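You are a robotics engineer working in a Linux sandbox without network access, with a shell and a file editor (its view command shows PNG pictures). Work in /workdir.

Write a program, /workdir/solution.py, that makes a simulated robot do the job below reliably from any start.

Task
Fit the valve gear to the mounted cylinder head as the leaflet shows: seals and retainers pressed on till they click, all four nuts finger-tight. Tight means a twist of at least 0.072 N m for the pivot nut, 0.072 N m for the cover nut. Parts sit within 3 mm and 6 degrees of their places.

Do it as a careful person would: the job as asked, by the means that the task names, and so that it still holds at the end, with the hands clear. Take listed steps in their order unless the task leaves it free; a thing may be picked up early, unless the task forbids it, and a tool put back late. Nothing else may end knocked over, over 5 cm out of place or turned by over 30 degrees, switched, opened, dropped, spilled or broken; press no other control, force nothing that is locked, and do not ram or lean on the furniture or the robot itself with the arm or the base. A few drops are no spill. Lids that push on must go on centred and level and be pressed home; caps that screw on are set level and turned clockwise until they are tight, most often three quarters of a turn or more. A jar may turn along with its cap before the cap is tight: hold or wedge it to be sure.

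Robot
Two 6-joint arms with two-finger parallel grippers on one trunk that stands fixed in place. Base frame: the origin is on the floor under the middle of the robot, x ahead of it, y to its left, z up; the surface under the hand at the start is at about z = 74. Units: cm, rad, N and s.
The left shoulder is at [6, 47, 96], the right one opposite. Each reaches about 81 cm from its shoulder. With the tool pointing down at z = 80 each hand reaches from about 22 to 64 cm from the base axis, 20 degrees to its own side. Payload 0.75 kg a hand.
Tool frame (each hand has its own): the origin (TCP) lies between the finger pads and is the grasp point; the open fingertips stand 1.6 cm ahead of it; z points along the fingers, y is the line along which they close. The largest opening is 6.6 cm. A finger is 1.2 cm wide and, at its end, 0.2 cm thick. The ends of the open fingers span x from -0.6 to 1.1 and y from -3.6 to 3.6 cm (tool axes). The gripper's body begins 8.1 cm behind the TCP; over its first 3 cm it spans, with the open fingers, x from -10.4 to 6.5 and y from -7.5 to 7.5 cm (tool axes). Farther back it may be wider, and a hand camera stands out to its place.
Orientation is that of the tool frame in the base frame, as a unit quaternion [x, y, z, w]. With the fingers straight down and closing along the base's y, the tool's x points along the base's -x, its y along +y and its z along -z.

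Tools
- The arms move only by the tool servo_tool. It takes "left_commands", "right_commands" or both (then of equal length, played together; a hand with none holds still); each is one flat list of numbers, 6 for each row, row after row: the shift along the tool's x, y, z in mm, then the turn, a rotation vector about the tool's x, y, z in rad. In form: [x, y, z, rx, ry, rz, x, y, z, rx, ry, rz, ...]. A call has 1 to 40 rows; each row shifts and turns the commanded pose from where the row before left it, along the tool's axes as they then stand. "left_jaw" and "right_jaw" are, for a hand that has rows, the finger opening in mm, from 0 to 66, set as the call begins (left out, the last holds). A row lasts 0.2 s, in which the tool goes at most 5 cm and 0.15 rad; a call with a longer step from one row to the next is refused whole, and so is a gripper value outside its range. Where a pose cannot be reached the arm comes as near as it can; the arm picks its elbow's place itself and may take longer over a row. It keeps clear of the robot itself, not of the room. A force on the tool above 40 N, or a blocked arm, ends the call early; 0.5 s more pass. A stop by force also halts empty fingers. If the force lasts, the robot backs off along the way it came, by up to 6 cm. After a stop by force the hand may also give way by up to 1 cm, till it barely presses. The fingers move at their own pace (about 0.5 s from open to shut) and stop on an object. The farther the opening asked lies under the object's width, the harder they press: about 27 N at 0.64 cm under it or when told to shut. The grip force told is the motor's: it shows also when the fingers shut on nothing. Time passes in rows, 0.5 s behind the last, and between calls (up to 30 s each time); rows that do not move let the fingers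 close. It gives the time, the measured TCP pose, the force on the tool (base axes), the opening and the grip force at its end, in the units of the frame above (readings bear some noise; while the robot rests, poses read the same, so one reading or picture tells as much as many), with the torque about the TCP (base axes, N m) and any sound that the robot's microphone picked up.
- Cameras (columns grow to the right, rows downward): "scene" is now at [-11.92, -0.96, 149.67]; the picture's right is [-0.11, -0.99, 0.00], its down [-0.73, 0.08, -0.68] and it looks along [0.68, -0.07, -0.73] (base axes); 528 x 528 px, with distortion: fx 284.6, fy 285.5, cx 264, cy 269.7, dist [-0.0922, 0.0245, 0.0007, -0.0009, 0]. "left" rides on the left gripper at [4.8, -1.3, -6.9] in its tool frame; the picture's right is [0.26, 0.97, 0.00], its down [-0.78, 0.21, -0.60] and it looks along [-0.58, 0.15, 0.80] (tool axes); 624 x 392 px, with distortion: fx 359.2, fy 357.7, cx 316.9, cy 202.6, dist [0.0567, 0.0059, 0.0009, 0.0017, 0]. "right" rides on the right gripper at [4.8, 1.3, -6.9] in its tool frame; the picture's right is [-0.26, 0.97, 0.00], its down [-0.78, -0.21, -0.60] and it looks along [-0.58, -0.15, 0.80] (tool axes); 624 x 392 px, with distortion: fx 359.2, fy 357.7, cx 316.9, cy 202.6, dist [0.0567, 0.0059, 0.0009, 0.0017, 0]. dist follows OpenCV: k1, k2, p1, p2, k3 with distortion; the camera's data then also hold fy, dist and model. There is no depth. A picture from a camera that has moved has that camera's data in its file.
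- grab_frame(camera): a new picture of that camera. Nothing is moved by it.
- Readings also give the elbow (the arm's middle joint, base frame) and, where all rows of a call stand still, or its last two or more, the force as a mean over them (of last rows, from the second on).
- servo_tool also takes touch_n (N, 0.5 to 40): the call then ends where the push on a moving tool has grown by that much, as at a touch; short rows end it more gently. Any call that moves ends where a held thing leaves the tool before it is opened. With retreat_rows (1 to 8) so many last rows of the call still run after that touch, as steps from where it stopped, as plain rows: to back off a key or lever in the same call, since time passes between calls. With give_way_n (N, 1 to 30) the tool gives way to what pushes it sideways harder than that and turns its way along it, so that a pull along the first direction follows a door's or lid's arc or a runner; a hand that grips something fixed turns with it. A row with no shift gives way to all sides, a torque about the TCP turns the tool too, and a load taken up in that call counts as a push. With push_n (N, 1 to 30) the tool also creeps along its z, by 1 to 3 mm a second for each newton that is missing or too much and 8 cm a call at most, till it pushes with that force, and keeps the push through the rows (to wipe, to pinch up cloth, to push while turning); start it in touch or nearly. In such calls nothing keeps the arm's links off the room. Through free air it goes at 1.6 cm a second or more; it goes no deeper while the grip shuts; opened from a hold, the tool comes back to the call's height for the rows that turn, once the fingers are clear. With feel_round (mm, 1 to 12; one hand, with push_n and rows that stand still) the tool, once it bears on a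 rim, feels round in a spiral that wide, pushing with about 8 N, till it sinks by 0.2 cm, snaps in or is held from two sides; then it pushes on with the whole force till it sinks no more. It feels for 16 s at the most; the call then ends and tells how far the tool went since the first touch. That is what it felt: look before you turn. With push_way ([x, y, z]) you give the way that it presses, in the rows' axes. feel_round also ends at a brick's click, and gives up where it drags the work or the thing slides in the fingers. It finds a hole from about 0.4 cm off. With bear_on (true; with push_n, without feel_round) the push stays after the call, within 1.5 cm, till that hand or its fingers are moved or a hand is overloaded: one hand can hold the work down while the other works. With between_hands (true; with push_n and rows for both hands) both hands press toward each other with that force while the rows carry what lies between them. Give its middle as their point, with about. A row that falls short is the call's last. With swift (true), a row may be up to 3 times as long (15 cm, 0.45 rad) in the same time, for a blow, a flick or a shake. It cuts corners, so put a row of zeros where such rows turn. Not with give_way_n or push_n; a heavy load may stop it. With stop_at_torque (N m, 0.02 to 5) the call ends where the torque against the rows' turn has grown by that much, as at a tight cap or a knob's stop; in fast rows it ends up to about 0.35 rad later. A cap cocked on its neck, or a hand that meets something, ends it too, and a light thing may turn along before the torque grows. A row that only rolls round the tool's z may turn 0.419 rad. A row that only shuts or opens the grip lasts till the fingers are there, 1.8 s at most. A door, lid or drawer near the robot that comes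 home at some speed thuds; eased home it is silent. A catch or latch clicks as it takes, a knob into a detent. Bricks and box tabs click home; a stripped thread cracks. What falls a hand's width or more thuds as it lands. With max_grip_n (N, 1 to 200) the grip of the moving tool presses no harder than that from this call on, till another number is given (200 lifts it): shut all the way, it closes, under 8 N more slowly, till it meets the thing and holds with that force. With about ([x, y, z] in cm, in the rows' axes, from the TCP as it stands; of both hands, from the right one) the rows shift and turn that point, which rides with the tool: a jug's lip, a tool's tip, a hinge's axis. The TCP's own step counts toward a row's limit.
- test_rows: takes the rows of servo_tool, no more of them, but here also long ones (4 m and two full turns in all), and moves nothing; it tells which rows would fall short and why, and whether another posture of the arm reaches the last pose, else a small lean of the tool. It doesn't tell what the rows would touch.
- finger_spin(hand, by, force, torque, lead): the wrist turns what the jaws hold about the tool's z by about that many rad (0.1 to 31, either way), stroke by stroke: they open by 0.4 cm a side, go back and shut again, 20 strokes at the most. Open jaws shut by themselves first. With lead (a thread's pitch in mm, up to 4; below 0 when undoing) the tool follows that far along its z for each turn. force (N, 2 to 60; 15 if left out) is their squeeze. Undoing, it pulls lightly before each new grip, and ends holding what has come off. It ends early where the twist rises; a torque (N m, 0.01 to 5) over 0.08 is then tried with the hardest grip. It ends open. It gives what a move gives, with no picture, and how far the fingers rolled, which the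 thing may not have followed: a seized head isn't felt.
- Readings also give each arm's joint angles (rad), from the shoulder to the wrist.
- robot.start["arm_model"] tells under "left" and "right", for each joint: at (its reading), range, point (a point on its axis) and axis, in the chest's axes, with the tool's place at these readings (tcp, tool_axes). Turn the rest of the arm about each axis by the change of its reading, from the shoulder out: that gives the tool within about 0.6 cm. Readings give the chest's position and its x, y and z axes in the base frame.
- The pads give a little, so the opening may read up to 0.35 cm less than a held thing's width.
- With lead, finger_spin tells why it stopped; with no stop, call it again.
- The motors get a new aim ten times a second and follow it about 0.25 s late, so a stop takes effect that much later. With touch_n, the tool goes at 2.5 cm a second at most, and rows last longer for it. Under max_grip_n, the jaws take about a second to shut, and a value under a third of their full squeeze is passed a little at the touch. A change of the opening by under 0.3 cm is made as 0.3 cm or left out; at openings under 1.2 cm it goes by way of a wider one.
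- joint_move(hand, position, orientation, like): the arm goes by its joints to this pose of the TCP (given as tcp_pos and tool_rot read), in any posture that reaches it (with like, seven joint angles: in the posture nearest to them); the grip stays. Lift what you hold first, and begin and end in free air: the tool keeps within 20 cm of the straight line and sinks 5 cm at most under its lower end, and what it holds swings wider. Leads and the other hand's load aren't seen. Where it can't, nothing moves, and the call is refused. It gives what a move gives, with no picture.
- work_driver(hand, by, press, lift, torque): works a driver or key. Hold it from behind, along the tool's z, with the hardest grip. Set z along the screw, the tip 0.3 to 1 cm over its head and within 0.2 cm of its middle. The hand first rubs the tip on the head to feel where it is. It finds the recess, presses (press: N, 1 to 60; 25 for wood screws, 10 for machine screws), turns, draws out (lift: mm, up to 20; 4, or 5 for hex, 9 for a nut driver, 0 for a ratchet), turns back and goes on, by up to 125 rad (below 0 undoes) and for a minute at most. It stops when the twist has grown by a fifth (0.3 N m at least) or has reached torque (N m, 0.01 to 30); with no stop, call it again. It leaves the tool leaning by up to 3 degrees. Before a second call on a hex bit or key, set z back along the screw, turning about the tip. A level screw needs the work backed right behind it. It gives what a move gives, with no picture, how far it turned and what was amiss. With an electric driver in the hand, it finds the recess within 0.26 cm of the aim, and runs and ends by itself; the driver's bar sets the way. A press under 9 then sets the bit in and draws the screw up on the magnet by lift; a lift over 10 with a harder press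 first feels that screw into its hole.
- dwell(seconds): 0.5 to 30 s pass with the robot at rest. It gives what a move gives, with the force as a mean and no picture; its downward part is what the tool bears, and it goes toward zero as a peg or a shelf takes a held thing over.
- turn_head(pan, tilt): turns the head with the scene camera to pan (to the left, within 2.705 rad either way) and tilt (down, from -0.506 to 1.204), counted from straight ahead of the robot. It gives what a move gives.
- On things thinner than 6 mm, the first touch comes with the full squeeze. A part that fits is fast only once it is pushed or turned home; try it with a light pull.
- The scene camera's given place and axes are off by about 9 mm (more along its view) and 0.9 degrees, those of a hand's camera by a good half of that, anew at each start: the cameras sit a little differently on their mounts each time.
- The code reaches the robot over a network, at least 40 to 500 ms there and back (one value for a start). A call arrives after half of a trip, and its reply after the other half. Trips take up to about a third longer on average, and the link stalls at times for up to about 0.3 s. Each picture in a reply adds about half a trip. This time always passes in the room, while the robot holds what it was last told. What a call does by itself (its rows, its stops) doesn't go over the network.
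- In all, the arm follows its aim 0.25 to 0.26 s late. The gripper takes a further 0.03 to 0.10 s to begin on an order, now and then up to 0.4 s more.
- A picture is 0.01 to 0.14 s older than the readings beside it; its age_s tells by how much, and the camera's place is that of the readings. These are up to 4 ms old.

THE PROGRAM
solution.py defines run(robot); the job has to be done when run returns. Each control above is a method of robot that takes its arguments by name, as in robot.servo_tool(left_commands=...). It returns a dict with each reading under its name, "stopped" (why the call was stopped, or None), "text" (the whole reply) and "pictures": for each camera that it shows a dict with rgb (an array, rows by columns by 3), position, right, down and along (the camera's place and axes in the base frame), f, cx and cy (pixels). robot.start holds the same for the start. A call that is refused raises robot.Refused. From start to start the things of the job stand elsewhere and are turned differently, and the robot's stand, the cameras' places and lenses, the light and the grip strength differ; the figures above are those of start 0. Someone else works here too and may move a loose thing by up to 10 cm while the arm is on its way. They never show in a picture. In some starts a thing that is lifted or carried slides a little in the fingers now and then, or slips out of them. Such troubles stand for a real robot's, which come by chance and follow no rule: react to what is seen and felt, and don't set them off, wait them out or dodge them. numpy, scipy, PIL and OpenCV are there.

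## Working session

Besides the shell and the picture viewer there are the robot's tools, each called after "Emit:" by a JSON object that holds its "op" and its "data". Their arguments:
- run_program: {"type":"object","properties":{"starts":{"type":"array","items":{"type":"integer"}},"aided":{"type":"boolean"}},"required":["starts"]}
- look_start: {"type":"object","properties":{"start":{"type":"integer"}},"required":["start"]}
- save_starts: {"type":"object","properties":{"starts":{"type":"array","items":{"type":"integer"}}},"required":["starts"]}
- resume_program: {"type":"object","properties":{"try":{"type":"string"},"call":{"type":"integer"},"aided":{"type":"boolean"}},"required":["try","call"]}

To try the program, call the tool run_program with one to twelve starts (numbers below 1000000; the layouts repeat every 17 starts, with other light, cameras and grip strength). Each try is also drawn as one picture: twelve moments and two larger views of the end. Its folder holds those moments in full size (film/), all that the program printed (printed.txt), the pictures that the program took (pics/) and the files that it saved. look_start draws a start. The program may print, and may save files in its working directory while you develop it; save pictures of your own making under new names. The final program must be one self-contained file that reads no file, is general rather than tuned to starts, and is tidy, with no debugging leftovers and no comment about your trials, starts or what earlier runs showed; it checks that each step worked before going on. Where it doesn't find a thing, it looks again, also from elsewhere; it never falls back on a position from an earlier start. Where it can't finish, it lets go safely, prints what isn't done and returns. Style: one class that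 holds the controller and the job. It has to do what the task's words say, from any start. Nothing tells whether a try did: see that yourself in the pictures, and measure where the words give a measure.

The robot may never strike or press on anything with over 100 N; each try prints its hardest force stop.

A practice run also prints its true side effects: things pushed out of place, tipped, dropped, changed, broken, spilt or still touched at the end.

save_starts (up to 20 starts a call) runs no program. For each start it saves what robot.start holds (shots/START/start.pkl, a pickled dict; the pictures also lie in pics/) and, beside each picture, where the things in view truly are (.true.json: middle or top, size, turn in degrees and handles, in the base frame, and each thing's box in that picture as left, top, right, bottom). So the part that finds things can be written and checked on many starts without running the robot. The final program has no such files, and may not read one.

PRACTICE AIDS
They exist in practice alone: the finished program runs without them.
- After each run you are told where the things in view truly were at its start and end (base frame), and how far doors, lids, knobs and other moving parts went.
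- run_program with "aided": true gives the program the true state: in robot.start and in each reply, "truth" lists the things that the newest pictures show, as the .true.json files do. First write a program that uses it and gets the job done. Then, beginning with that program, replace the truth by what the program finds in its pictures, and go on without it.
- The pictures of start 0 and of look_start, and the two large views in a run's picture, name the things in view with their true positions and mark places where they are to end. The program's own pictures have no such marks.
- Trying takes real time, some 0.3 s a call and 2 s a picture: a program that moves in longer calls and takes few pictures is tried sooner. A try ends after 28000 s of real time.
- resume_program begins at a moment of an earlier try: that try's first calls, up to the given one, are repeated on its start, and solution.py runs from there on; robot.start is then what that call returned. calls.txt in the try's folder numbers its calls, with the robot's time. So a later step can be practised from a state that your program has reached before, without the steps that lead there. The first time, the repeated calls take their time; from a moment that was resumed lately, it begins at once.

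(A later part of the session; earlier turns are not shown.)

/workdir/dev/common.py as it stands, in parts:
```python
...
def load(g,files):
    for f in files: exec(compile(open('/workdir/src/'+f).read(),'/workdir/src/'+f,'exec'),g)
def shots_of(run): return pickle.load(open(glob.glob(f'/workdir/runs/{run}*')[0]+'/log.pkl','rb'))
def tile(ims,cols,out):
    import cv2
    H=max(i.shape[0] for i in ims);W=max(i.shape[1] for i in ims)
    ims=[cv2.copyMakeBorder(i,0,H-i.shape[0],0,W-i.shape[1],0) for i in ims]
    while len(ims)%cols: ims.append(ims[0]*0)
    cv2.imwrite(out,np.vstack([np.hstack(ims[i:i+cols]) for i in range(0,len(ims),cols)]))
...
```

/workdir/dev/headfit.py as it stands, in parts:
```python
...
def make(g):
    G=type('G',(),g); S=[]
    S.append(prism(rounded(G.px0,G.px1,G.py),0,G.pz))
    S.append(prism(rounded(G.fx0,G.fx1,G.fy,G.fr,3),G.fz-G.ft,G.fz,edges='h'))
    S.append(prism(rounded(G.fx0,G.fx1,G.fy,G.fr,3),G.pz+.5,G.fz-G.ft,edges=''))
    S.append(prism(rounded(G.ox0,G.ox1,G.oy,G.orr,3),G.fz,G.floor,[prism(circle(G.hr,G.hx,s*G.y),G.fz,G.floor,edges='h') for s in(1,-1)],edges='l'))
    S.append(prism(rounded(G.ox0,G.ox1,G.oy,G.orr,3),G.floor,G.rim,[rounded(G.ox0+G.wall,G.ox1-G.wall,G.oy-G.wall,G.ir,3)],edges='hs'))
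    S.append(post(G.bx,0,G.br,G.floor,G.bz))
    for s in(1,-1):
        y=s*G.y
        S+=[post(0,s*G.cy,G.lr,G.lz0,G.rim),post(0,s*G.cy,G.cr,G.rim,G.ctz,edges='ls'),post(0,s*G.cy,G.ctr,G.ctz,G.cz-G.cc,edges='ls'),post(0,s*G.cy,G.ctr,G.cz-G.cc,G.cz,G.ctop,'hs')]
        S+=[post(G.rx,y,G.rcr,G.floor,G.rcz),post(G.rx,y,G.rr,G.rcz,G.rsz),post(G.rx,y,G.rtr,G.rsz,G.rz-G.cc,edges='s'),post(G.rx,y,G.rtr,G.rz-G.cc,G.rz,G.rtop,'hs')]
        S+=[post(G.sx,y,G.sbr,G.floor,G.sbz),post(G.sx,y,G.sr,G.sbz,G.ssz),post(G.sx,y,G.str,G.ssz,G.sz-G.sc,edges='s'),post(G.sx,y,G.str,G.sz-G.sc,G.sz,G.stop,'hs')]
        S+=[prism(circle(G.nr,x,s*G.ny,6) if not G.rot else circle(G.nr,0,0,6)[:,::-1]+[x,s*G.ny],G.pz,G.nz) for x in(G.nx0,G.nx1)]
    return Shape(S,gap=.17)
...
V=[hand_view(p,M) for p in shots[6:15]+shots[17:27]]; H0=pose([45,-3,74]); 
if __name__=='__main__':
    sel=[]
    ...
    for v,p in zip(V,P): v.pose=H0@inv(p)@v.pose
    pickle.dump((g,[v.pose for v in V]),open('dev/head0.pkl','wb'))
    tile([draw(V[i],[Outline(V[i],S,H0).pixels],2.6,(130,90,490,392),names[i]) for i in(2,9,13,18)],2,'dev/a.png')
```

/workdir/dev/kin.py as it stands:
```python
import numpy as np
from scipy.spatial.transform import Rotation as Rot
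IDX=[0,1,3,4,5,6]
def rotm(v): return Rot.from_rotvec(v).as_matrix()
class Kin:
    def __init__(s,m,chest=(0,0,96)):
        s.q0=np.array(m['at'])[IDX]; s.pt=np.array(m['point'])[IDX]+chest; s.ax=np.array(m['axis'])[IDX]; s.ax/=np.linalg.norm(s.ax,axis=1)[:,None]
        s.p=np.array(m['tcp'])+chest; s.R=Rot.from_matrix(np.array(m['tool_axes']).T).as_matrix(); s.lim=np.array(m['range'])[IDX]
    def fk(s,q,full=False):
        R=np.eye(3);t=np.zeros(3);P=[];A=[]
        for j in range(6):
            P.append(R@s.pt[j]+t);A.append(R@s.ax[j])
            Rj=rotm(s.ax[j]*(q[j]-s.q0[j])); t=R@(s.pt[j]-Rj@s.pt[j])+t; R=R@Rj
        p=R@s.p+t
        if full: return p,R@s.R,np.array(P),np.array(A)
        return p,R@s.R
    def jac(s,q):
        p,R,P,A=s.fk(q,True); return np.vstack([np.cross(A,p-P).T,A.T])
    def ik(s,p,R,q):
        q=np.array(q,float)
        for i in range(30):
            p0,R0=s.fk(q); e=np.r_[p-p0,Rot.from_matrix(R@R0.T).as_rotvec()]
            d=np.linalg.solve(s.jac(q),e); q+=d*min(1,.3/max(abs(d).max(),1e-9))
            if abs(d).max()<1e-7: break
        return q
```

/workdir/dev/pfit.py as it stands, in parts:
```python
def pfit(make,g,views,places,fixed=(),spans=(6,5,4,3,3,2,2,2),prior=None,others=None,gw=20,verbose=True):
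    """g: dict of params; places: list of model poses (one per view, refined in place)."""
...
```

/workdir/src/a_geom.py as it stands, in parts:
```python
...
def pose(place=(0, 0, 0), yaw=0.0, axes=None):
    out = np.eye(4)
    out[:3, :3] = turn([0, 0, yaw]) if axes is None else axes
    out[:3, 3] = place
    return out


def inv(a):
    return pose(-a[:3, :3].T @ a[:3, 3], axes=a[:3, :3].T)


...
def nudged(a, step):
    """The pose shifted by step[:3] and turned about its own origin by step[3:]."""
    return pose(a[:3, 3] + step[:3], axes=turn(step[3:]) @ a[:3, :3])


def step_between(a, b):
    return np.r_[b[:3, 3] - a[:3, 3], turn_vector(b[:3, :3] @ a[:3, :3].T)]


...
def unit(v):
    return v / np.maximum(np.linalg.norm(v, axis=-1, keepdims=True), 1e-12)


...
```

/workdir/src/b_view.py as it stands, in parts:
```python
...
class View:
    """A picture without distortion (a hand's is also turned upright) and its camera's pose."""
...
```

View /workdir/dev/a.png

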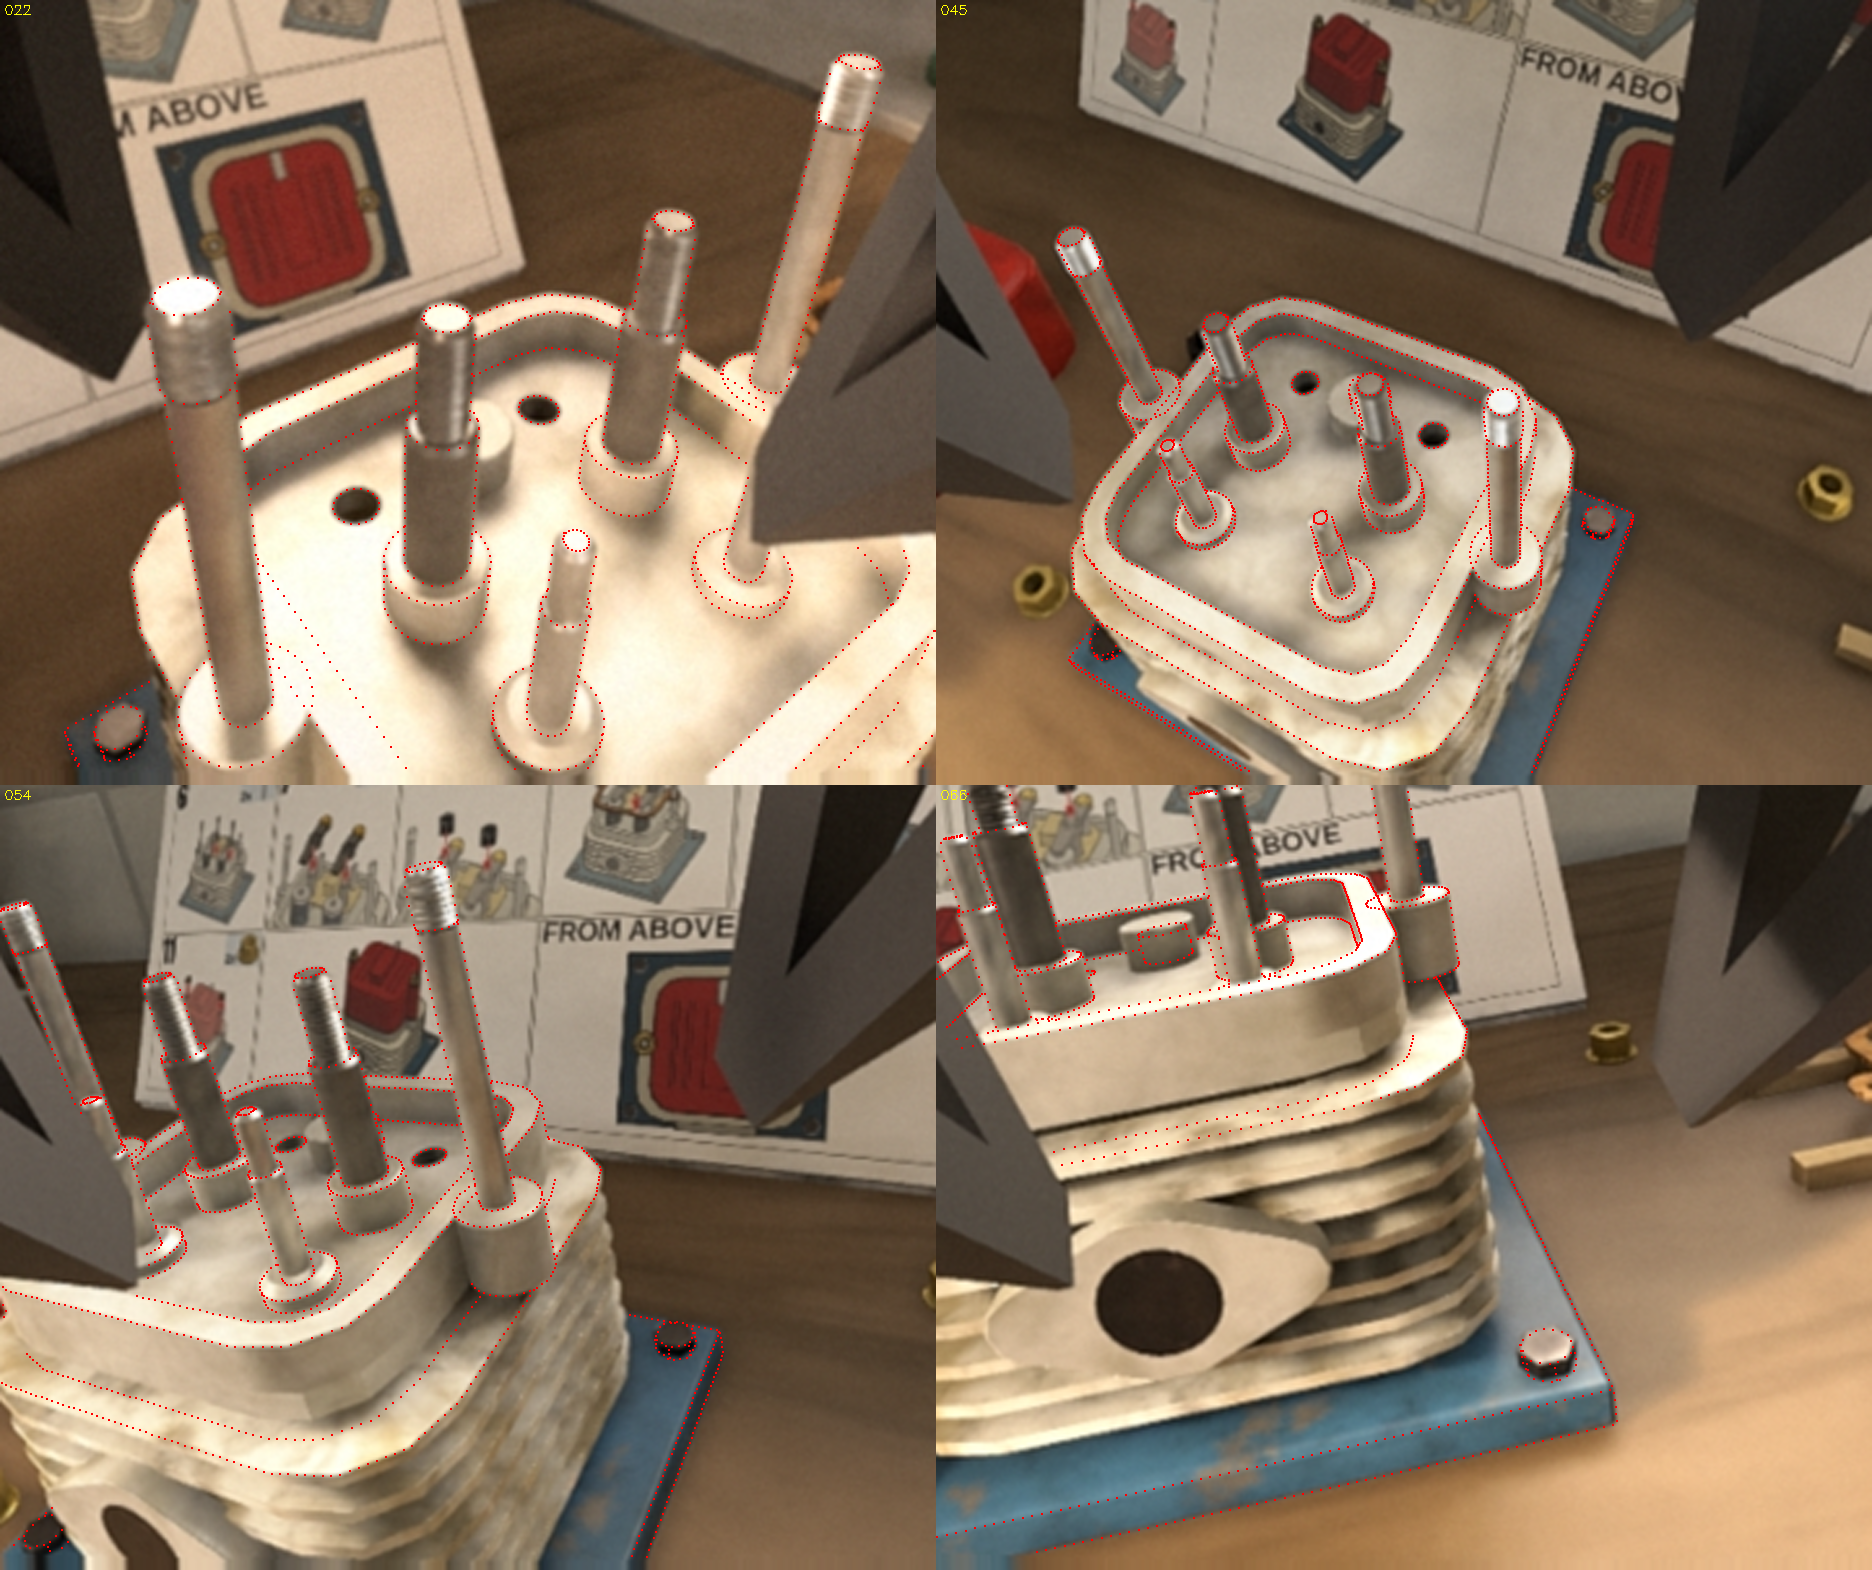

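```bash
cd /workdir; cat > dev/headfit2.py <<'E'
import sys; sys.path.insert(0,'/workdir/dev')
exec(open('/workdir/dev/headfit.py').read().split("if __name__")[0].replace("G.orr,3),G.fz,G.floor","G.orr,3),G.lz0,G.floor"))
g,poses=pickle.load(open('dev/head0.pkl','rb'))
for v,p in zip(V,poses): v.pose=p
g.update(bx=2.4,br=.8,bz=9.25,pz=1.0,nz=1.4,cc=.1,sc=.08,stop=.19,px0=-6.05,px1=6.95,py=7.5)
P=[H0.copy() for v in V]
pfit(make,g,V,P,fixed=['cy','cz','rot'],spans=(4,3,3,2,2,2)); S=make(g)
for v,p in zip(V,P): v.pose=H0@inv(p)@v.pose
pickle.dump((g,[v.pose for v in V]),open('dev/head1.pkl','wb'))
E
python3 dev/headfit2.py
cat > dev/err1.py <<'E'
import sys; sys.path.insert(0,'/workdir/dev')
from common import *
load(globals(),['a_geom.py','b_view.py'])
from kin import *
log,shots=shots_of('004'); M=pickle.load(open('dev/mount0.pkl','rb')); g,poses=pickle.load(open('dev/head1.pkl','rb'))
st=pickle.load(open('shots/0/start.pkl','rb'))
for p,C in zip(shots[6:15]+shots[17:27],poses):
    h=p['cam']; r=p['r']; K=Kin(st['arm_model'][h]); q=np.array(r[h+'_joint angles'])[IDX]
    T=pose(r[h+'_tcp_pos'],axes=Rotation.from_quat(r[h+'_tool_rot']).as_matrix()); v=View(p)
    Tt=C@inv(M[h]); d=step_between(T,Tt)
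    qt=K.ik(Tt[:3,3],Tt[:3,:3],q)
    print(h[0],np.degrees(q).round(0),'dp',d[:3],'dr',np.degrees(d[3:]).round(1),'tool: dp',T[:3,:3].T@d[:3],'dr',np.degrees(T[:3,:3].T@d[3:]).round(1),'dq',np.degrees(qt-q).round(1))
E
python3 dev/err1.py
```

```text
rms 0.40 n 10832 px0=-6.052 px1=6.831 py=7.431 pz=0.941 fx0=-5.608 fx1=5.830 fy=6.113 fr=2.432 fz=7.277 ft=0.200? ox0=-5.003 ox1=5.020 oy=5.108 orr=2.017 floor=8.314 rim=9.310 wall=0.623 ir=1.463 hr=0.419 hx=2.807 y=2.199 bx=2.392 br=0.839 bz=9.301 lr=0.895 lz0=7.716 cr=0.359 ctz=14.980 ctr=0.391 cc=0.180 ctop=0.314 rx=0.401 rcr=0.846 rcz=9.281 rr=0.519 rsz=12.141 rtr=0.377 rz=14.006 rtop=0.304 sx=-2.290 sbr=0.794 sbz=8.609 sr=0.318 ssz=11.068 str=0.262 sz=12.308 sc=0.112? stop=0.158 nr=0.550 ny=6.482 nx0=-5.097 nx1=5.898 nz=1.322
l [52. 32. 58. -2. 75.  8.] dp [ 0.06  0.9  -0.28] dr [ 3.3  0.5 -6.5] tool: dp [0.64 0.68 0.11] dr [-0.2  2.6  6.8] dq [-0.7  0.6 -0.9  0.1  2.8 -7.5]
l [52. 36. 54. -2. 73.  8.] dp [ 0.09  0.81 -0.44] dr [ 3.4  0.2 -6.6] tool: dp [0.62 0.64 0.27] dr [-0.3  2.6  6.9] dq [-0.6  0.8 -1.   0.2  2.8 -7.5]
l [52. 37. 67. -4. 53.  9.] dp [ 0.1   0.84 -0.63] dr [ 3.9 -0.2 -6.3] tool: dp [0.73 0.66 0.38] dr [-0.2  2.6  6.9] dq [-0.5  0.7 -0.7  0.3  2.6 -7.6]
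l [ 54.  25.  91. -10.  30.  16.] dp [ 0.16  0.86 -0.8 ] dr [ 4.9 -1.2 -5.6] tool: dp [0.87 0.72 0.37] dr [-0.3  2.6  7. ] dq [-0.8  0.5 -0.2  1.   2.2 -8.4]
l [ 55.  19. 103. -14.  24.  21.] dp [ 0.29  0.84 -0.79] dr [ 5.  -1.4 -5.3] tool: dp [0.77 0.8  0.43] dr [-0.6  2.5  6.9] dq [-0.8  0.7 -0.4  1.3  2.2 -8.8]
l [ 46.  30.  70.  10.  60. -28.] dp [ 0.1   0.71 -0.39] dr [ 2.9 -0.2 -7.1] tool: dp [0.73 0.33 0.12] dr [1.6 2.6 7.1] dq [-0.7  1.3 -1.9  0.3  3.9 -7.8]
l [ 38.  30.  84.  33.  45. -62.] dp [-0.17  0.33 -0.5 ] dr [ 1.1 -1.4 -7.1] tool: dp [ 0.57 -0.11  0.21] dr [2.7 1.  6.8] dq [-0.7  1.2 -1.4  0.5  3.4 -7.6]
l [ 63.  36.  62. -17.  70.  57.] dp [ 0.2   0.83 -0.26] dr [ 4.7  0.5 -5.3] tool: dp [0.04 0.85 0.25] dr [-2.3  1.4  6.6] dq [-0.4  0.7 -1.  -0.1  2.8 -7.1]
l [ 67.  37.  74. -36.  56.  75.] dp [ 0.52  0.93 -0.44] dr [ 6.1 -0.3 -4.3] tool: dp [-0.04  1.    0.57] dr [-2.5  0.6  7. ] dq [-0.5  0.6 -0.4 -0.3  2.1 -7. ]
r [48. 25. 68. -1. 77.  3.] dp [-0.18 -0.83 -0.11] dr [ 0.9  3.6 -1.4] tool: dp [ 0.73 -0.46 -0.01] dr [-2.9  2.   1.9] dq [-1.7 -0.3  0.5  3.3  1.6 -0.6]
r [48. 32. 66. -1. 73.  3.] dp [-0.17 -0.89 -0.16] dr [ 0.7  3.6 -1.6] tool: dp [ 0.77 -0.51  0.02] dr [-2.7  2.1  2.1] dq [-1.7 -0.3  0.6  3.3  1.6 -0.4]
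r [48. 28. 82. -1. 47.  3.] dp [-0.   -1.14 -0.43] dr [ 0.7  3.5 -2.4] tool: dp [ 0.92 -0.8   0.08] dr [-1.8  2.   3.4] dq [-1.7 -0.4  1.   3.6  1.2 -0.7]
r [ 48.  18. 103.  -5.  24.   8.] dp [ 0.29 -1.34 -0.62] dr [ 0.8  3.4 -2.8] tool: dp [ 0.97 -1.15  0.08] dr [-0.8  1.9  4. ] dq [-2.  -0.2  0.9  4.8  1.1 -2. ]
r [ 49.  12. 114.  -7.  19.  10.] dp [ 0.26 -1.39 -0.65] dr [ 0.6  3.2 -3. ] tool: dp [ 1.03 -1.17  0.07] dr [-0.5  1.8  4. ] dq [-2.1 -0.1  0.9  5.6  1.1 -2.9]
r [ 42.  24.  79.   8.  63. -31.] dp [ 0.01 -0.94 -0.05] dr [ 1.4  3.5 -1.5] tool: dp [ 0.87 -0.33 -0.19] dr [-3.2 -0.1  2.5] dq [-2.1 -0.1  0.3  3.7  1.9 -1.3]
r [ 32.  24.  94.  38.  44. -72.] dp [ 0.3  -0.62  0.15] dr [ 2.5  3.4 -1.7] tool: dp [ 0.38 -0.4  -0.45] dr [-2.1 -1.9  3.5] dq [-2.1  0.3 -0.1  3.9  2.4 -1. ]
r [ 58.  27.  77. -12.  66.  52.] dp [-0.12 -1.08 -0.39] dr [ 0.2  3.7 -2.4] tool: dp [ 0.4  -1.04  0.29] dr [-0.1  3.6  2.6] dq [-1.7 -0.4  0.8  3.3  1.4 -0.3]
r [ 64.  27.  91. -39.  48.  78.] dp [ 0.42 -1.65 -0.68] dr [-0.5  2.4 -3.5] tool: dp [ 0.27 -1.69  0.67] dr [2.  2.5 2.8] dq [-1.7 -0.2  0.9  2.6  1.1  0.1]
r [ 69.  27. 102. -49.  41.  94.] dp [ 0.62 -1.78 -0.61] dr [-0.6  2.  -4.4] tool: dp [ 0.1  -1.87  0.64] dr [2.8 2.  3.4] dq [-1.7 -0.2  1.   2.6  1.1  0.3]
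```

```bash
cd /workdir; cat > dev/err2.py <<'E'
import sys; sys.path.insert(0,'/workdir/dev')
from common import *
load(globals(),['a_geom.py','b_view.py'])
from kin import *
from scipy.optimize import least_squares
log,shots=shots_of('004'); M=pickle.load(open('dev/mount0.pkl','rb')); g,poses=pickle.load(open('dev/head1.pkl','rb'))
st=pickle.load(open('shots/0/start.pkl','rb')); H0=pose([45,-3,74])
KK={h:Kin(st['arm_model'][h]) for h in M}
def mount(s):
    al=unit(np.array([-.577,-.154*s,.802])); rt=unit(np.array([-.256*s,.967,0])); rt=unit(rt-al*(rt@al))
    return pose([4.8,1.3*s,-6.9],axes=np.array([-rt,-np.cross(al,rt),al]).T)
D=[]
for p,C in zip(shots[6:15]+shots[17:27],poses):
    h=p['cam']; r=p['r']; q=np.array(r[h+'_joint angles'])[IDX]; v=View(p); T=pose(r[h+'_tcp_pos'],axes=Rotation.from_quat(r[h+'_tool_rot']).as_matrix())
    D.append([h,q,C,v.read,T])
for h in M:
    N=np.array([step_between(mount(1 if h=='right' else -1),inv(d[4])@d[3]) for d in D if d[0]==h]); print(h,'nominal mount diff',np.median(N,0).round(4),N.std(0).round(4))
def grav(K,q):
    p,R,P,A=K.fk(q,True); pts=[(P[1]+P[2])/2,(P[2]+P[4])/2,P[4],P[4]+R[:,2]*10-R[:,0]*1.0]; m=[.8,.6,.3,.9]; first=[1,2,3,5]
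    return np.array([sum(A[j]@np.cross(x-P[j],[0,0,-9.8*mm])/100 for x,mm,f in zip(pts,m,first) if j<=f) for j in range(6)])
for d in D:
    K=KK[d[0]]; T=d[3]@inv(mount(1 if d[0]=='right' else -1)); d.append(grav(K,d[1]))
def run(flex,base,gain=False,show=False):
    def res(x,pr=True):
        Hd=nudged(H0,np.r_[x[0],x[1],0,0,0,x[2]]); out=[]
        for h,q,C,Cr,T,gq in D:
            o=3+(0 if h=='left' else 30); K=KK[h]; y=x[o:o+30]
            p,R=K.fk(q+y[:6]+flex*y[12:18]*gq+gain*y[24:30]*(q-K.q0)); Tt=pose(p,axes=R)
            if base: S=pose([6,47 if h=='left' else -47,90]); Tt=nudged(S,y[18:24])@inv(S)@Tt
            Cp=Tt@nudged(np.eye(4),y[6:12])@M[h]; Cm=Hd@inv(H0)@C
            e=step_between(Cm@inv(M[h]),Cp@inv(M[h])); out.append(np.r_[e[:3]/.03,e[3:]/.002])
        if not pr: return np.array(out)*[.3,.3,.3,.115,.115,.115]
        pri=np.r_[[1,1,.05],np.tile(np.r_[[.1]*6,[.05]*3,[.005]*3,[.01]*6,[.5]*3,[.01]*3,[.02]*6],2)]
        return np.r_[np.ravel(out),x/pri]
    s=least_squares(res,np.zeros(63)); E=res(s.x,False)
    print('flex',flex,'base',base,'gain',gain,'rms mm/deg',np.sqrt((E**2).mean(0)),'head',s.x[:2],np.degrees(s.x[2]).round(2))
    for o in(3,33):
        y=s.x[o:o+30]; print('   off',np.degrees(y[:6]),'mount',y[6:9],np.degrees(y[9:12]),'flex',np.degrees(y[12:18]),'base',y[18:21],np.degrees(y[21:24]),'gain%',y[24:]*100)
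    if show: print(E)
run(0,0);run(1,0);run(0,1);run(1,1,show=True);run(1,1,True)
print(np.array([d[5] for d in D])[[0,4,6,8,9,15,18]])
E
python3 dev/err2.py
```

```text
right nominal mount diff [ 0.05 -0.1  -0.05  0.   -0.   -0.  ] [0.06 0.04 0.04 0.   0.   0.  ]
left nominal mount diff [ 0.03  0.04 -0.06  0.   -0.    0.  ] [0.1  0.05 0.08 0.   0.   0.  ]
flex 0 base 0 gain False rms mm/deg [0.43 0.38 0.53 0.11 0.1  0.12] head [-0.87  0.13] -0.03
   off [ 0.11 -0.01  0.29 -0.17  2.7  -6.69] mount [ 0.23  0.01 -0.04] [ 0.17 -0.29  0.02] flex [ 0.  0. -0.  0. -0.  0.] base [-0. -0. -0.] [-0. -0. -0.] gain% [-0. -0.  0. -0.  0. -0.]
   off [-1.   -0.58  1.1   3.31  1.68  0.21] mount [ 0.25  0.03 -0.06] [-0.02 -0.38 -0.  ] flex [0. 0. 0. 0. 0. 0.] base [0. 0. 0.] [0. 0. 0.] gain% [0. 0. 0. 0. 0. 0.]
flex 1 base 0 gain False rms mm/deg [0.44 0.38 0.44 0.14 0.08 0.12] head [-0.7   0.18] -0.01
   off [-0.03 -0.04  0.99 -0.2   2.67 -6.8 ] mount [ 0.19  0.03 -0.02] [ 0.23 -0.38  0.02] flex [ 0.    0.01 -0.19  0.3   0.53  0.01] base [-0.  0. -0.] [-0. -0. -0.] gain% [-0. -0. -0. -0.  0. -0.]
   off [-1.09 -0.35  1.52  3.27  1.72  0.14] mount [ 0.2   0.02 -0.03] [-0.08 -0.38 -0.  ] flex [-0.   -0.01 -0.17  0.1   0.37  0.01] base [0. 0. 0.] [0. 0. 0.] gain% [0. 0. 0. 0. 0. 0.]
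flex 0 base 1 gain False rms mm/deg [0.45 0.37 0.52 0.1  0.09 0.11] head [-0.86  0.13] 0.03
   off [ 0.23 -0.18  0.28 -0.18  2.79 -6.56] mount [ 0.2  -0.01 -0.1 ] [ 0.05 -0.21  0.02] flex [ 0. -0.  0. -0. -0. -0.] base [ 0.11  0.06 -0.21] [-0.03  0.07 -0.  ] gain% [-0.  0.  0. -0.  0. -0.]
   off [-0.86 -0.59  1.05  3.32  1.74  0.28] mount [ 0.23  0.04 -0.11] [-0.01 -0.3   0.  ] flex [ 0.  0. -0. -0.  0. -0.] base [ 0.11 -0.1  -0.15] [ 0.03 -0.08 -0.01] gain% [0. 0. 0. 0. 0. 0.]
flex 1 base 1 gain False rms mm/deg [0.43 0.38 0.43 0.13 0.08 0.11] head [-0.74  0.16] 0.06
   off [ 0.22 -0.15  1.52 -0.24  2.74 -6.56] mount [ 0.17 -0.01 -0.06] [ 0.01 -0.2   0.02] flex [-0.    0.04 -0.37  0.05  0.6   0.01] base [ 0.1   0.21 -0.16] [-0.16  0.07 -0.  ] gain% [-0. -0.  0. -0.  0.  0.]
   off [-0.84 -0.09  1.45  3.27  1.75  0.29] mount [ 0.18  0.05 -0.05] [ 0.02 -0.29  0.  ] flex [ 0.   -0.01 -0.2   0.01  0.4   0.01] base [ 0.09 -0.25 -0.07] [ 0.14 -0.08 -0.01] gain% [0. 0. 0. 0. 0. 0.]
[[-0.01 -0.6  -0.71 -0.05  0.06  0.01]
 [ 0.06 -0.1   0.51 -0.05 -0.04  0.  ]
 [ 0.4   0.2   0.14  0.05  0.08  0.07]
 [ 0.36 -0.76 -0.02  0.14  0.07  0.06]
 [ 0.12  0.45  0.26  0.14 -0.    0.1 ]
 [-0.36  0.18 -0.13 -0.33 -0.18  0.18]
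 [-0.27  0.17 -0.05  0.12  0.04 -0.18]
 [ 0.    0.47 -0.82 -0.02 -0.01 -0.2 ]
 [-0.3  -0.03  0.82 -0.05  0.01 -0.02]
 [ 0.14 -0.63 -0.75  0.05  0.05 -0.1 ]
 [-0.07 -0.08 -0.16  0.1  -0.02  0.12]
 [ 1.05  0.13  0.59  0.04  0.05 -0.02]
 [ 0.04 -0.11 -0.38 -0.23  0.08 -0.05]
 [ 0.67 -0.19  0.36 -0.2  -0.08 -0.1 ]
 [-0.78  0.66 -0.05  0.06  0.03 -0.19]
 [-0.46 -0.02  0.02  0.01 -0.01  0.1 ]
 [ 0.08  0.18  0.1  -0.08 -0.17  0.18]
 [-0.72  0.44  0.2   0.19  0.15 -0.05]
 [ 0.04 -0.37  0.08  0.01 -0.07  0.07]]
flex 1 base 1 gain True rms mm/deg [0.43 0.37 0.34 0.11 0.07 0.07] head [-0.62  0.27] 0.1
   off [ 0.19  1.99 -1.23 -0.21  3.   -6.41] mount [ 0.11  0.   -0.03] [-0.   -0.19  0.02] flex [ 0.   -0.2   0.18  0.31  0.67  0.01] base [0.1  0.39 0.01] [-0.23  0.02 -0.  ] gain% [0.23 2.86 1.08 0.67 0.96 0.28]
   off [-0.71  1.79 -1.8   3.28  1.87  0.57] mount [ 0.14  0.05 -0.01] [ 0.1  -0.12  0.  ] flex [ 0.   -0.24  0.4   0.2  -0.31  0.01] base [ 0.06 -0.45  0.24] [ 0.19 -0.07 -0.01] gain% [-0.02  2.78  1.4   1.28  0.47  0.5 ]
[[ 0.    9.25  4.72  0.04  0.31 -0.  ]
 [ 0.    7.68  4.32  0.09  0.54  0.  ]
 [ 0.    8.77  4.43 -0.35  0.25  0.  ]
 [ 0.    9.32  4.42  0.46  0.14 -0.  ]
 [ 0.    8.56  4.63  0.02  0.23 -0.  ]
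 [ 0.    8.04  4.26 -0.38  0.17  0.  ]
 [ 0.    7.84  3.74  0.38 -0.02  0.  ]]
```

```bash
cd /workdir && ls -la . src dev runs && wc -l src/*.py dev/*.py && cat src/a_geom.py
```

```text
.:
total 36
drwxr-xr-x  8 agent agent 4096 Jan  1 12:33 .
drwxr-xr-x 22 root  root  4096 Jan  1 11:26 ..
drwxr-xr-x  3 agent agent 4096 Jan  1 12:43 dev
drwxr-xr-x  2 agent agent 4096 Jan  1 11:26 pics
drwxr-xr-x  6 agent agent 4096 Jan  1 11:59 runs
drwxr-xr-x 19 agent agent 4096 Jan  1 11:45 shots
-rw-r--r--  1 agent agent 2246 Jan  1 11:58 solution.py
drwxr-xr-x  2 agent agent 4096 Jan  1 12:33 src
drwxr-xr-x  3 agent agent 4096 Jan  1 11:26 start0

dev:
total 14156
drwxr-xr-x 3 agent agent    4096 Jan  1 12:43 .
drwxr-xr-x 8 agent agent    4096 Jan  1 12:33 ..
drwxr-xr-x 2 agent agent    4096 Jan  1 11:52 __pycache__
-rw-r--r-- 1 agent agent 3374870 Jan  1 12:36 a.png
-rw-r--r-- 1 agent agent     940 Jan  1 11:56 an1.py
-rw-r--r-- 1 agent agent 4243464 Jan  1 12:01 b.png
-rw-r--r-- 1 agent agent    1836 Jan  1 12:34 ba0.pkl
-rw-r--r-- 1 agent agent    3386 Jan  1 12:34 ba0.py
-rw-r--r-- 1 agent agent    1325 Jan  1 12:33 common.py
-rw-r--r-- 1 agent agent     784 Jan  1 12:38 err1.py
-rw-r--r-- 1 agent agent    2667 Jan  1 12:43 err2.py
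-rw-r--r-- 1 agent agent    2859 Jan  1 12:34 fingfit.py
-rw-r--r-- 1 agent agent    4511 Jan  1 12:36 head0.pkl
-rw-r--r-- 1 agent agent    4511 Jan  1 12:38 head1.pkl
-rw-r--r-- 1 agent agent    3364 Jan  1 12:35 headfit.py
-rw-r--r-- 1 agent agent     554 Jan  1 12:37 headfit2.py
-rw-r--r-- 1 agent agent    1180 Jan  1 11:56 kin.py
-rw-r--r-- 1 agent agent   19511 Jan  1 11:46 layouts.txt
-rw-r--r-- 1 agent agent    2664 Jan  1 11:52 lib0.py
-rw-r--r-- 1 agent agent 3616700 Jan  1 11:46 m1.png
-rw-r--r-- 1 agent agent 3145277 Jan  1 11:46 m2.png
-rw-r--r-- 1 agent agent     691 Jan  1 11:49 mont.py
-rw-r--r-- 1 agent agent     457 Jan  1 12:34 mount0.pkl
-rw-r--r-- 1 agent agent     836 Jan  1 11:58 ms.py
-rw-r--r-- 1 agent agent    2363 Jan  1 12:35 pfit.py

runs:
total 24
drwxr-xr-x 6 agent agent 4096 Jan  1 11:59 .
drwxr-xr-x 8 agent agent 4096 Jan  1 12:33 ..
drwxr-xr-x 3 agent agent 4096 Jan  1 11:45 002_start1
drwxr-xr-x 4 agent agent 4096 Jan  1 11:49 003_start0
drwxr-xr-x 4 agent agent 4096 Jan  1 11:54 004_start0
drwxr-xr-x 4 agent agent 4096 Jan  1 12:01 005_start0

src:
total 28
drwxr-xr-x 2 agent agent  4096 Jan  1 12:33 .
drwxr-xr-x 8 agent agent  4096 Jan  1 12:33 ..
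-rw-r--r-- 1 agent agent  6756 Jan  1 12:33 a_geom.py
-rw-r--r-- 1 agent agent 10613 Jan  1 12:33 b_view.py
  177 src/a_geom.py
  182 src/b_view.py
   18 dev/an1.py
   39 dev/ba0.py
   24 dev/common.py
   12 dev/err1.py
   41 dev/err2.py
   42 dev/fingfit.py
   42 dev/headfit.py
    9 dev/headfit2.py
   25 dev/kin.py
   47 dev/lib0.py
   13 dev/mont.py
   14 dev/ms.py
   36 dev/pfit.py
  721 total
import math

import cv2
import numpy as np
from scipy.spatial.transform import Rotation

TABLE = 74.0
UP = np.array([0.0, 0.0, 1.0])
DEG = math.pi / 180


# ------------------------------------------------------------------------------- poses

def turn(vector):
    return cv2.Rodrigues(np.asarray(vector, float))[0]


def turn_vector(matrix):
    return Rotation.from_matrix(matrix[:3, :3]).as_rotvec()


def pose(place=(0, 0, 0), yaw=0.0, axes=None):
    out = np.eye(4)
    out[:3, :3] = turn([0, 0, yaw]) if axes is None else axes
    out[:3, 3] = place
    return out


def inv(a):
    return pose(-a[:3, :3].T @ a[:3, 3], axes=a[:3, :3].T)


def apply(a, points):
    return np.asarray(points, float) @ a[:3, :3].T + a[:3, 3]


def shifted(a, shift):
    return pose(a[:3, 3] + shift, axes=a[:3, :3])


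def nudged(a, step):
    """The pose shifted by step[:3] and turned about its own origin by step[3:]."""
    return pose(a[:3, 3] + step[:3], axes=turn(step[3:]) @ a[:3, :3])


def step_between(a, b):
    return np.r_[b[:3, 3] - a[:3, 3], turn_vector(b[:3, :3] @ a[:3, :3].T)]


def blend(a, b, share):
    return nudged(a, step_between(a, b) * share)


def yaw_of(a):
    return math.atan2(a[1, 0] - a[0, 1], a[0, 0] + a[1, 1])


def lean_of(a):
    return math.acos(min(1.0, max(-1.0, a[2, 2])))


def wrap(angle, period=2 * math.pi):
    return (angle + period / 2) % period - period / 2


def unit(v):
    return v / np.maximum(np.linalg.norm(v, axis=-1, keepdims=True), 1e-12)


def norm(v):
    return float(np.linalg.norm(v))


def level(yaw):
    return np.array([math.cos(yaw), math.sin(yaw), 0.0])


# ------------------------------------------------------------------------------ shapes

class Solid:
    """The convex hull of two rings of corners, less its holes."""

    def __init__(self, low, high, holes=(), edges="lhs"):
        self.low, self.high = np.array(low, float), np.array(high, float)
        self.holes, self.edges = list(holes), edges
        corners = np.vstack([self.low, self.high])
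        self.centre = corners.mean(0)
        self.radius = np.linalg.norm(corners - self.centre, axis=1).max()
        after_low, after_high = np.roll(self.low, -1, 0), np.roll(self.high, -1, 0)
        normals = np.vstack([np.cross(after_high - self.low, self.high - after_low),
                             np.cross(self.low, after_low).sum(0), np.cross(self.high, after_high).sum(0)])
        spots = np.vstack([(self.low + after_high) / 2, self.low[0], self.high[0]])
        self.normals = unit(normals) * np.sign(np.sum(normals * (spots - self.centre), 1))[:, None]
        self.offsets = np.sum(self.normals * spots, 1)

    def samples(self, gap):
        """Rows of (point, step along the edge, the normals of the two faces that meet there)."""
        k, n, rows = len(self.low), self.normals, []
        for i in range(k):
            j = (i + 1) % k
            for key, a, b, other in (("l", self.low[i], self.low[j], n[k]), ("h", self.high[i], self.high[j], n[k + 1]),
                                     ("s", self.low[i], self.high[i], n[i - 1])):
                if key in self.edges:
                    count = int(norm(b - a) / gap + 0.613) or 1
                    rows += [np.r_[a + (b - a) * (m + 0.5) / count, (b - a) / count, n[i], other] for m in range(count)]
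        return rows + [row for hole in self.holes for row in hole.samples(gap)]

    def span(self, eye, rays, grow):
        """Where the rays enter and leave the hull, as shares of their length."""
        room, rate = self.offsets + grow - self.normals @ eye, rays @ self.normals.T
        rate[np.abs(rate) < 1e-9] = 1e-9
        at = room / rate
        return np.where(rate < 0, at, -np.inf).max(1), np.where(rate > 0, at, np.inf).min(1)

    def blocks(self, eye, rays, grow):
        enter, leave = self.span(eye, rays, grow)
        enter, leave = np.maximum(enter, 0), np.minimum(leave, 1)
        hit = enter < leave
        for hole in self.holes:
            first, last = hole.span(eye, rays, -grow)
            hit &= (first > enter + 1e-6) | (last < leave - 1e-6)
        return hit

    def depth(self, points):
        """Roughly how far the points lie outside the solid (below zero inside)."""
        out = (points @ self.normals.T - self.offsets).max(1)
        for hole in self.holes:
            out = np.maximum(out, -(points @ hole.normals[:-2].T - hole.offsets[:-2]).max(1))
        return out


def prism(outline, z0, z1, holes=(), edges="lhs", top=None):
    def ring(points, z):
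        return np.c_[np.array(points, float), np.full(len(points), z)]
    cuts = [prism(hole, z0, z1, edges="lh") if isinstance(hole, np.ndarray) else hole for hole in holes]
    return Solid(ring(outline, z0), ring(outline if top is None else top, z1), cuts, edges)


def circle(radius, x=0.0, y=0.0, sides=20):
    angles = np.arange(sides) * 2 * math.pi / sides
    return np.c_[x + radius * np.cos(angles), y + radius * np.sin(angles)]


def rounded(x0, x1, half, radius=0.0, steps=1):
    """The outline of a rectangle from x0 to x1 with its corners cut in so many steps."""
    points = []
    for quarter, (x, y) in enumerate(((x1 - radius, half - radius), (x0 + radius, half - radius),
                                      (x0 + radius, radius - half), (x1 - radius, radius - half))):
        angles = (quarter + np.linspace(0, 1, steps + 1 if radius else 1)) * math.pi / 2
        points += [(x + radius * math.cos(a), y + radius * math.sin(a)) for a in angles]
    return np.array(points)


class Shape:
    """Solids in a frame of their own, with sample points along their edges."""

    def __init__(self, solids, gap=0.15, bloom=0.0):
        self.solids, self.bloom = solids, bloom
        rows = np.array([row for solid in solids for row in solid.samples(gap)]).reshape(-1, 12)
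        self.points, self.steps, self.first, self.second = rows[:, :3], rows[:, 3:6], rows[:, 6:9], rows[:, 9:]
        self.crease = np.sum(self.first * self.second, 1) < 0.75
        self.corners = np.vstack([np.vstack([s.low, s.high]) for s in solids])
        self.centre = (self.corners.min(0) + self.corners.max(0)) / 2
        self.radius = np.linalg.norm(self.corners - self.centre, axis=1).max()

    def hides(self, eye, points, grow=-0.012):
        rays = points - eye
        hidden, ways = np.zeros(len(points), bool), unit(rays)
        for solid in self.solids:
            to = solid.centre - eye
            near = np.flatnonzero(~hidden & (to @ to - (ways @ to) ** 2 < (solid.radius + abs(grow)) ** 2))
            if len(near):
                hidden[near] = solid.blocks(eye, rays[near], grow)
        return hidden

    def depth(self, points):
        return np.min([solid.depth(points) for solid in self.solids], 0)
```

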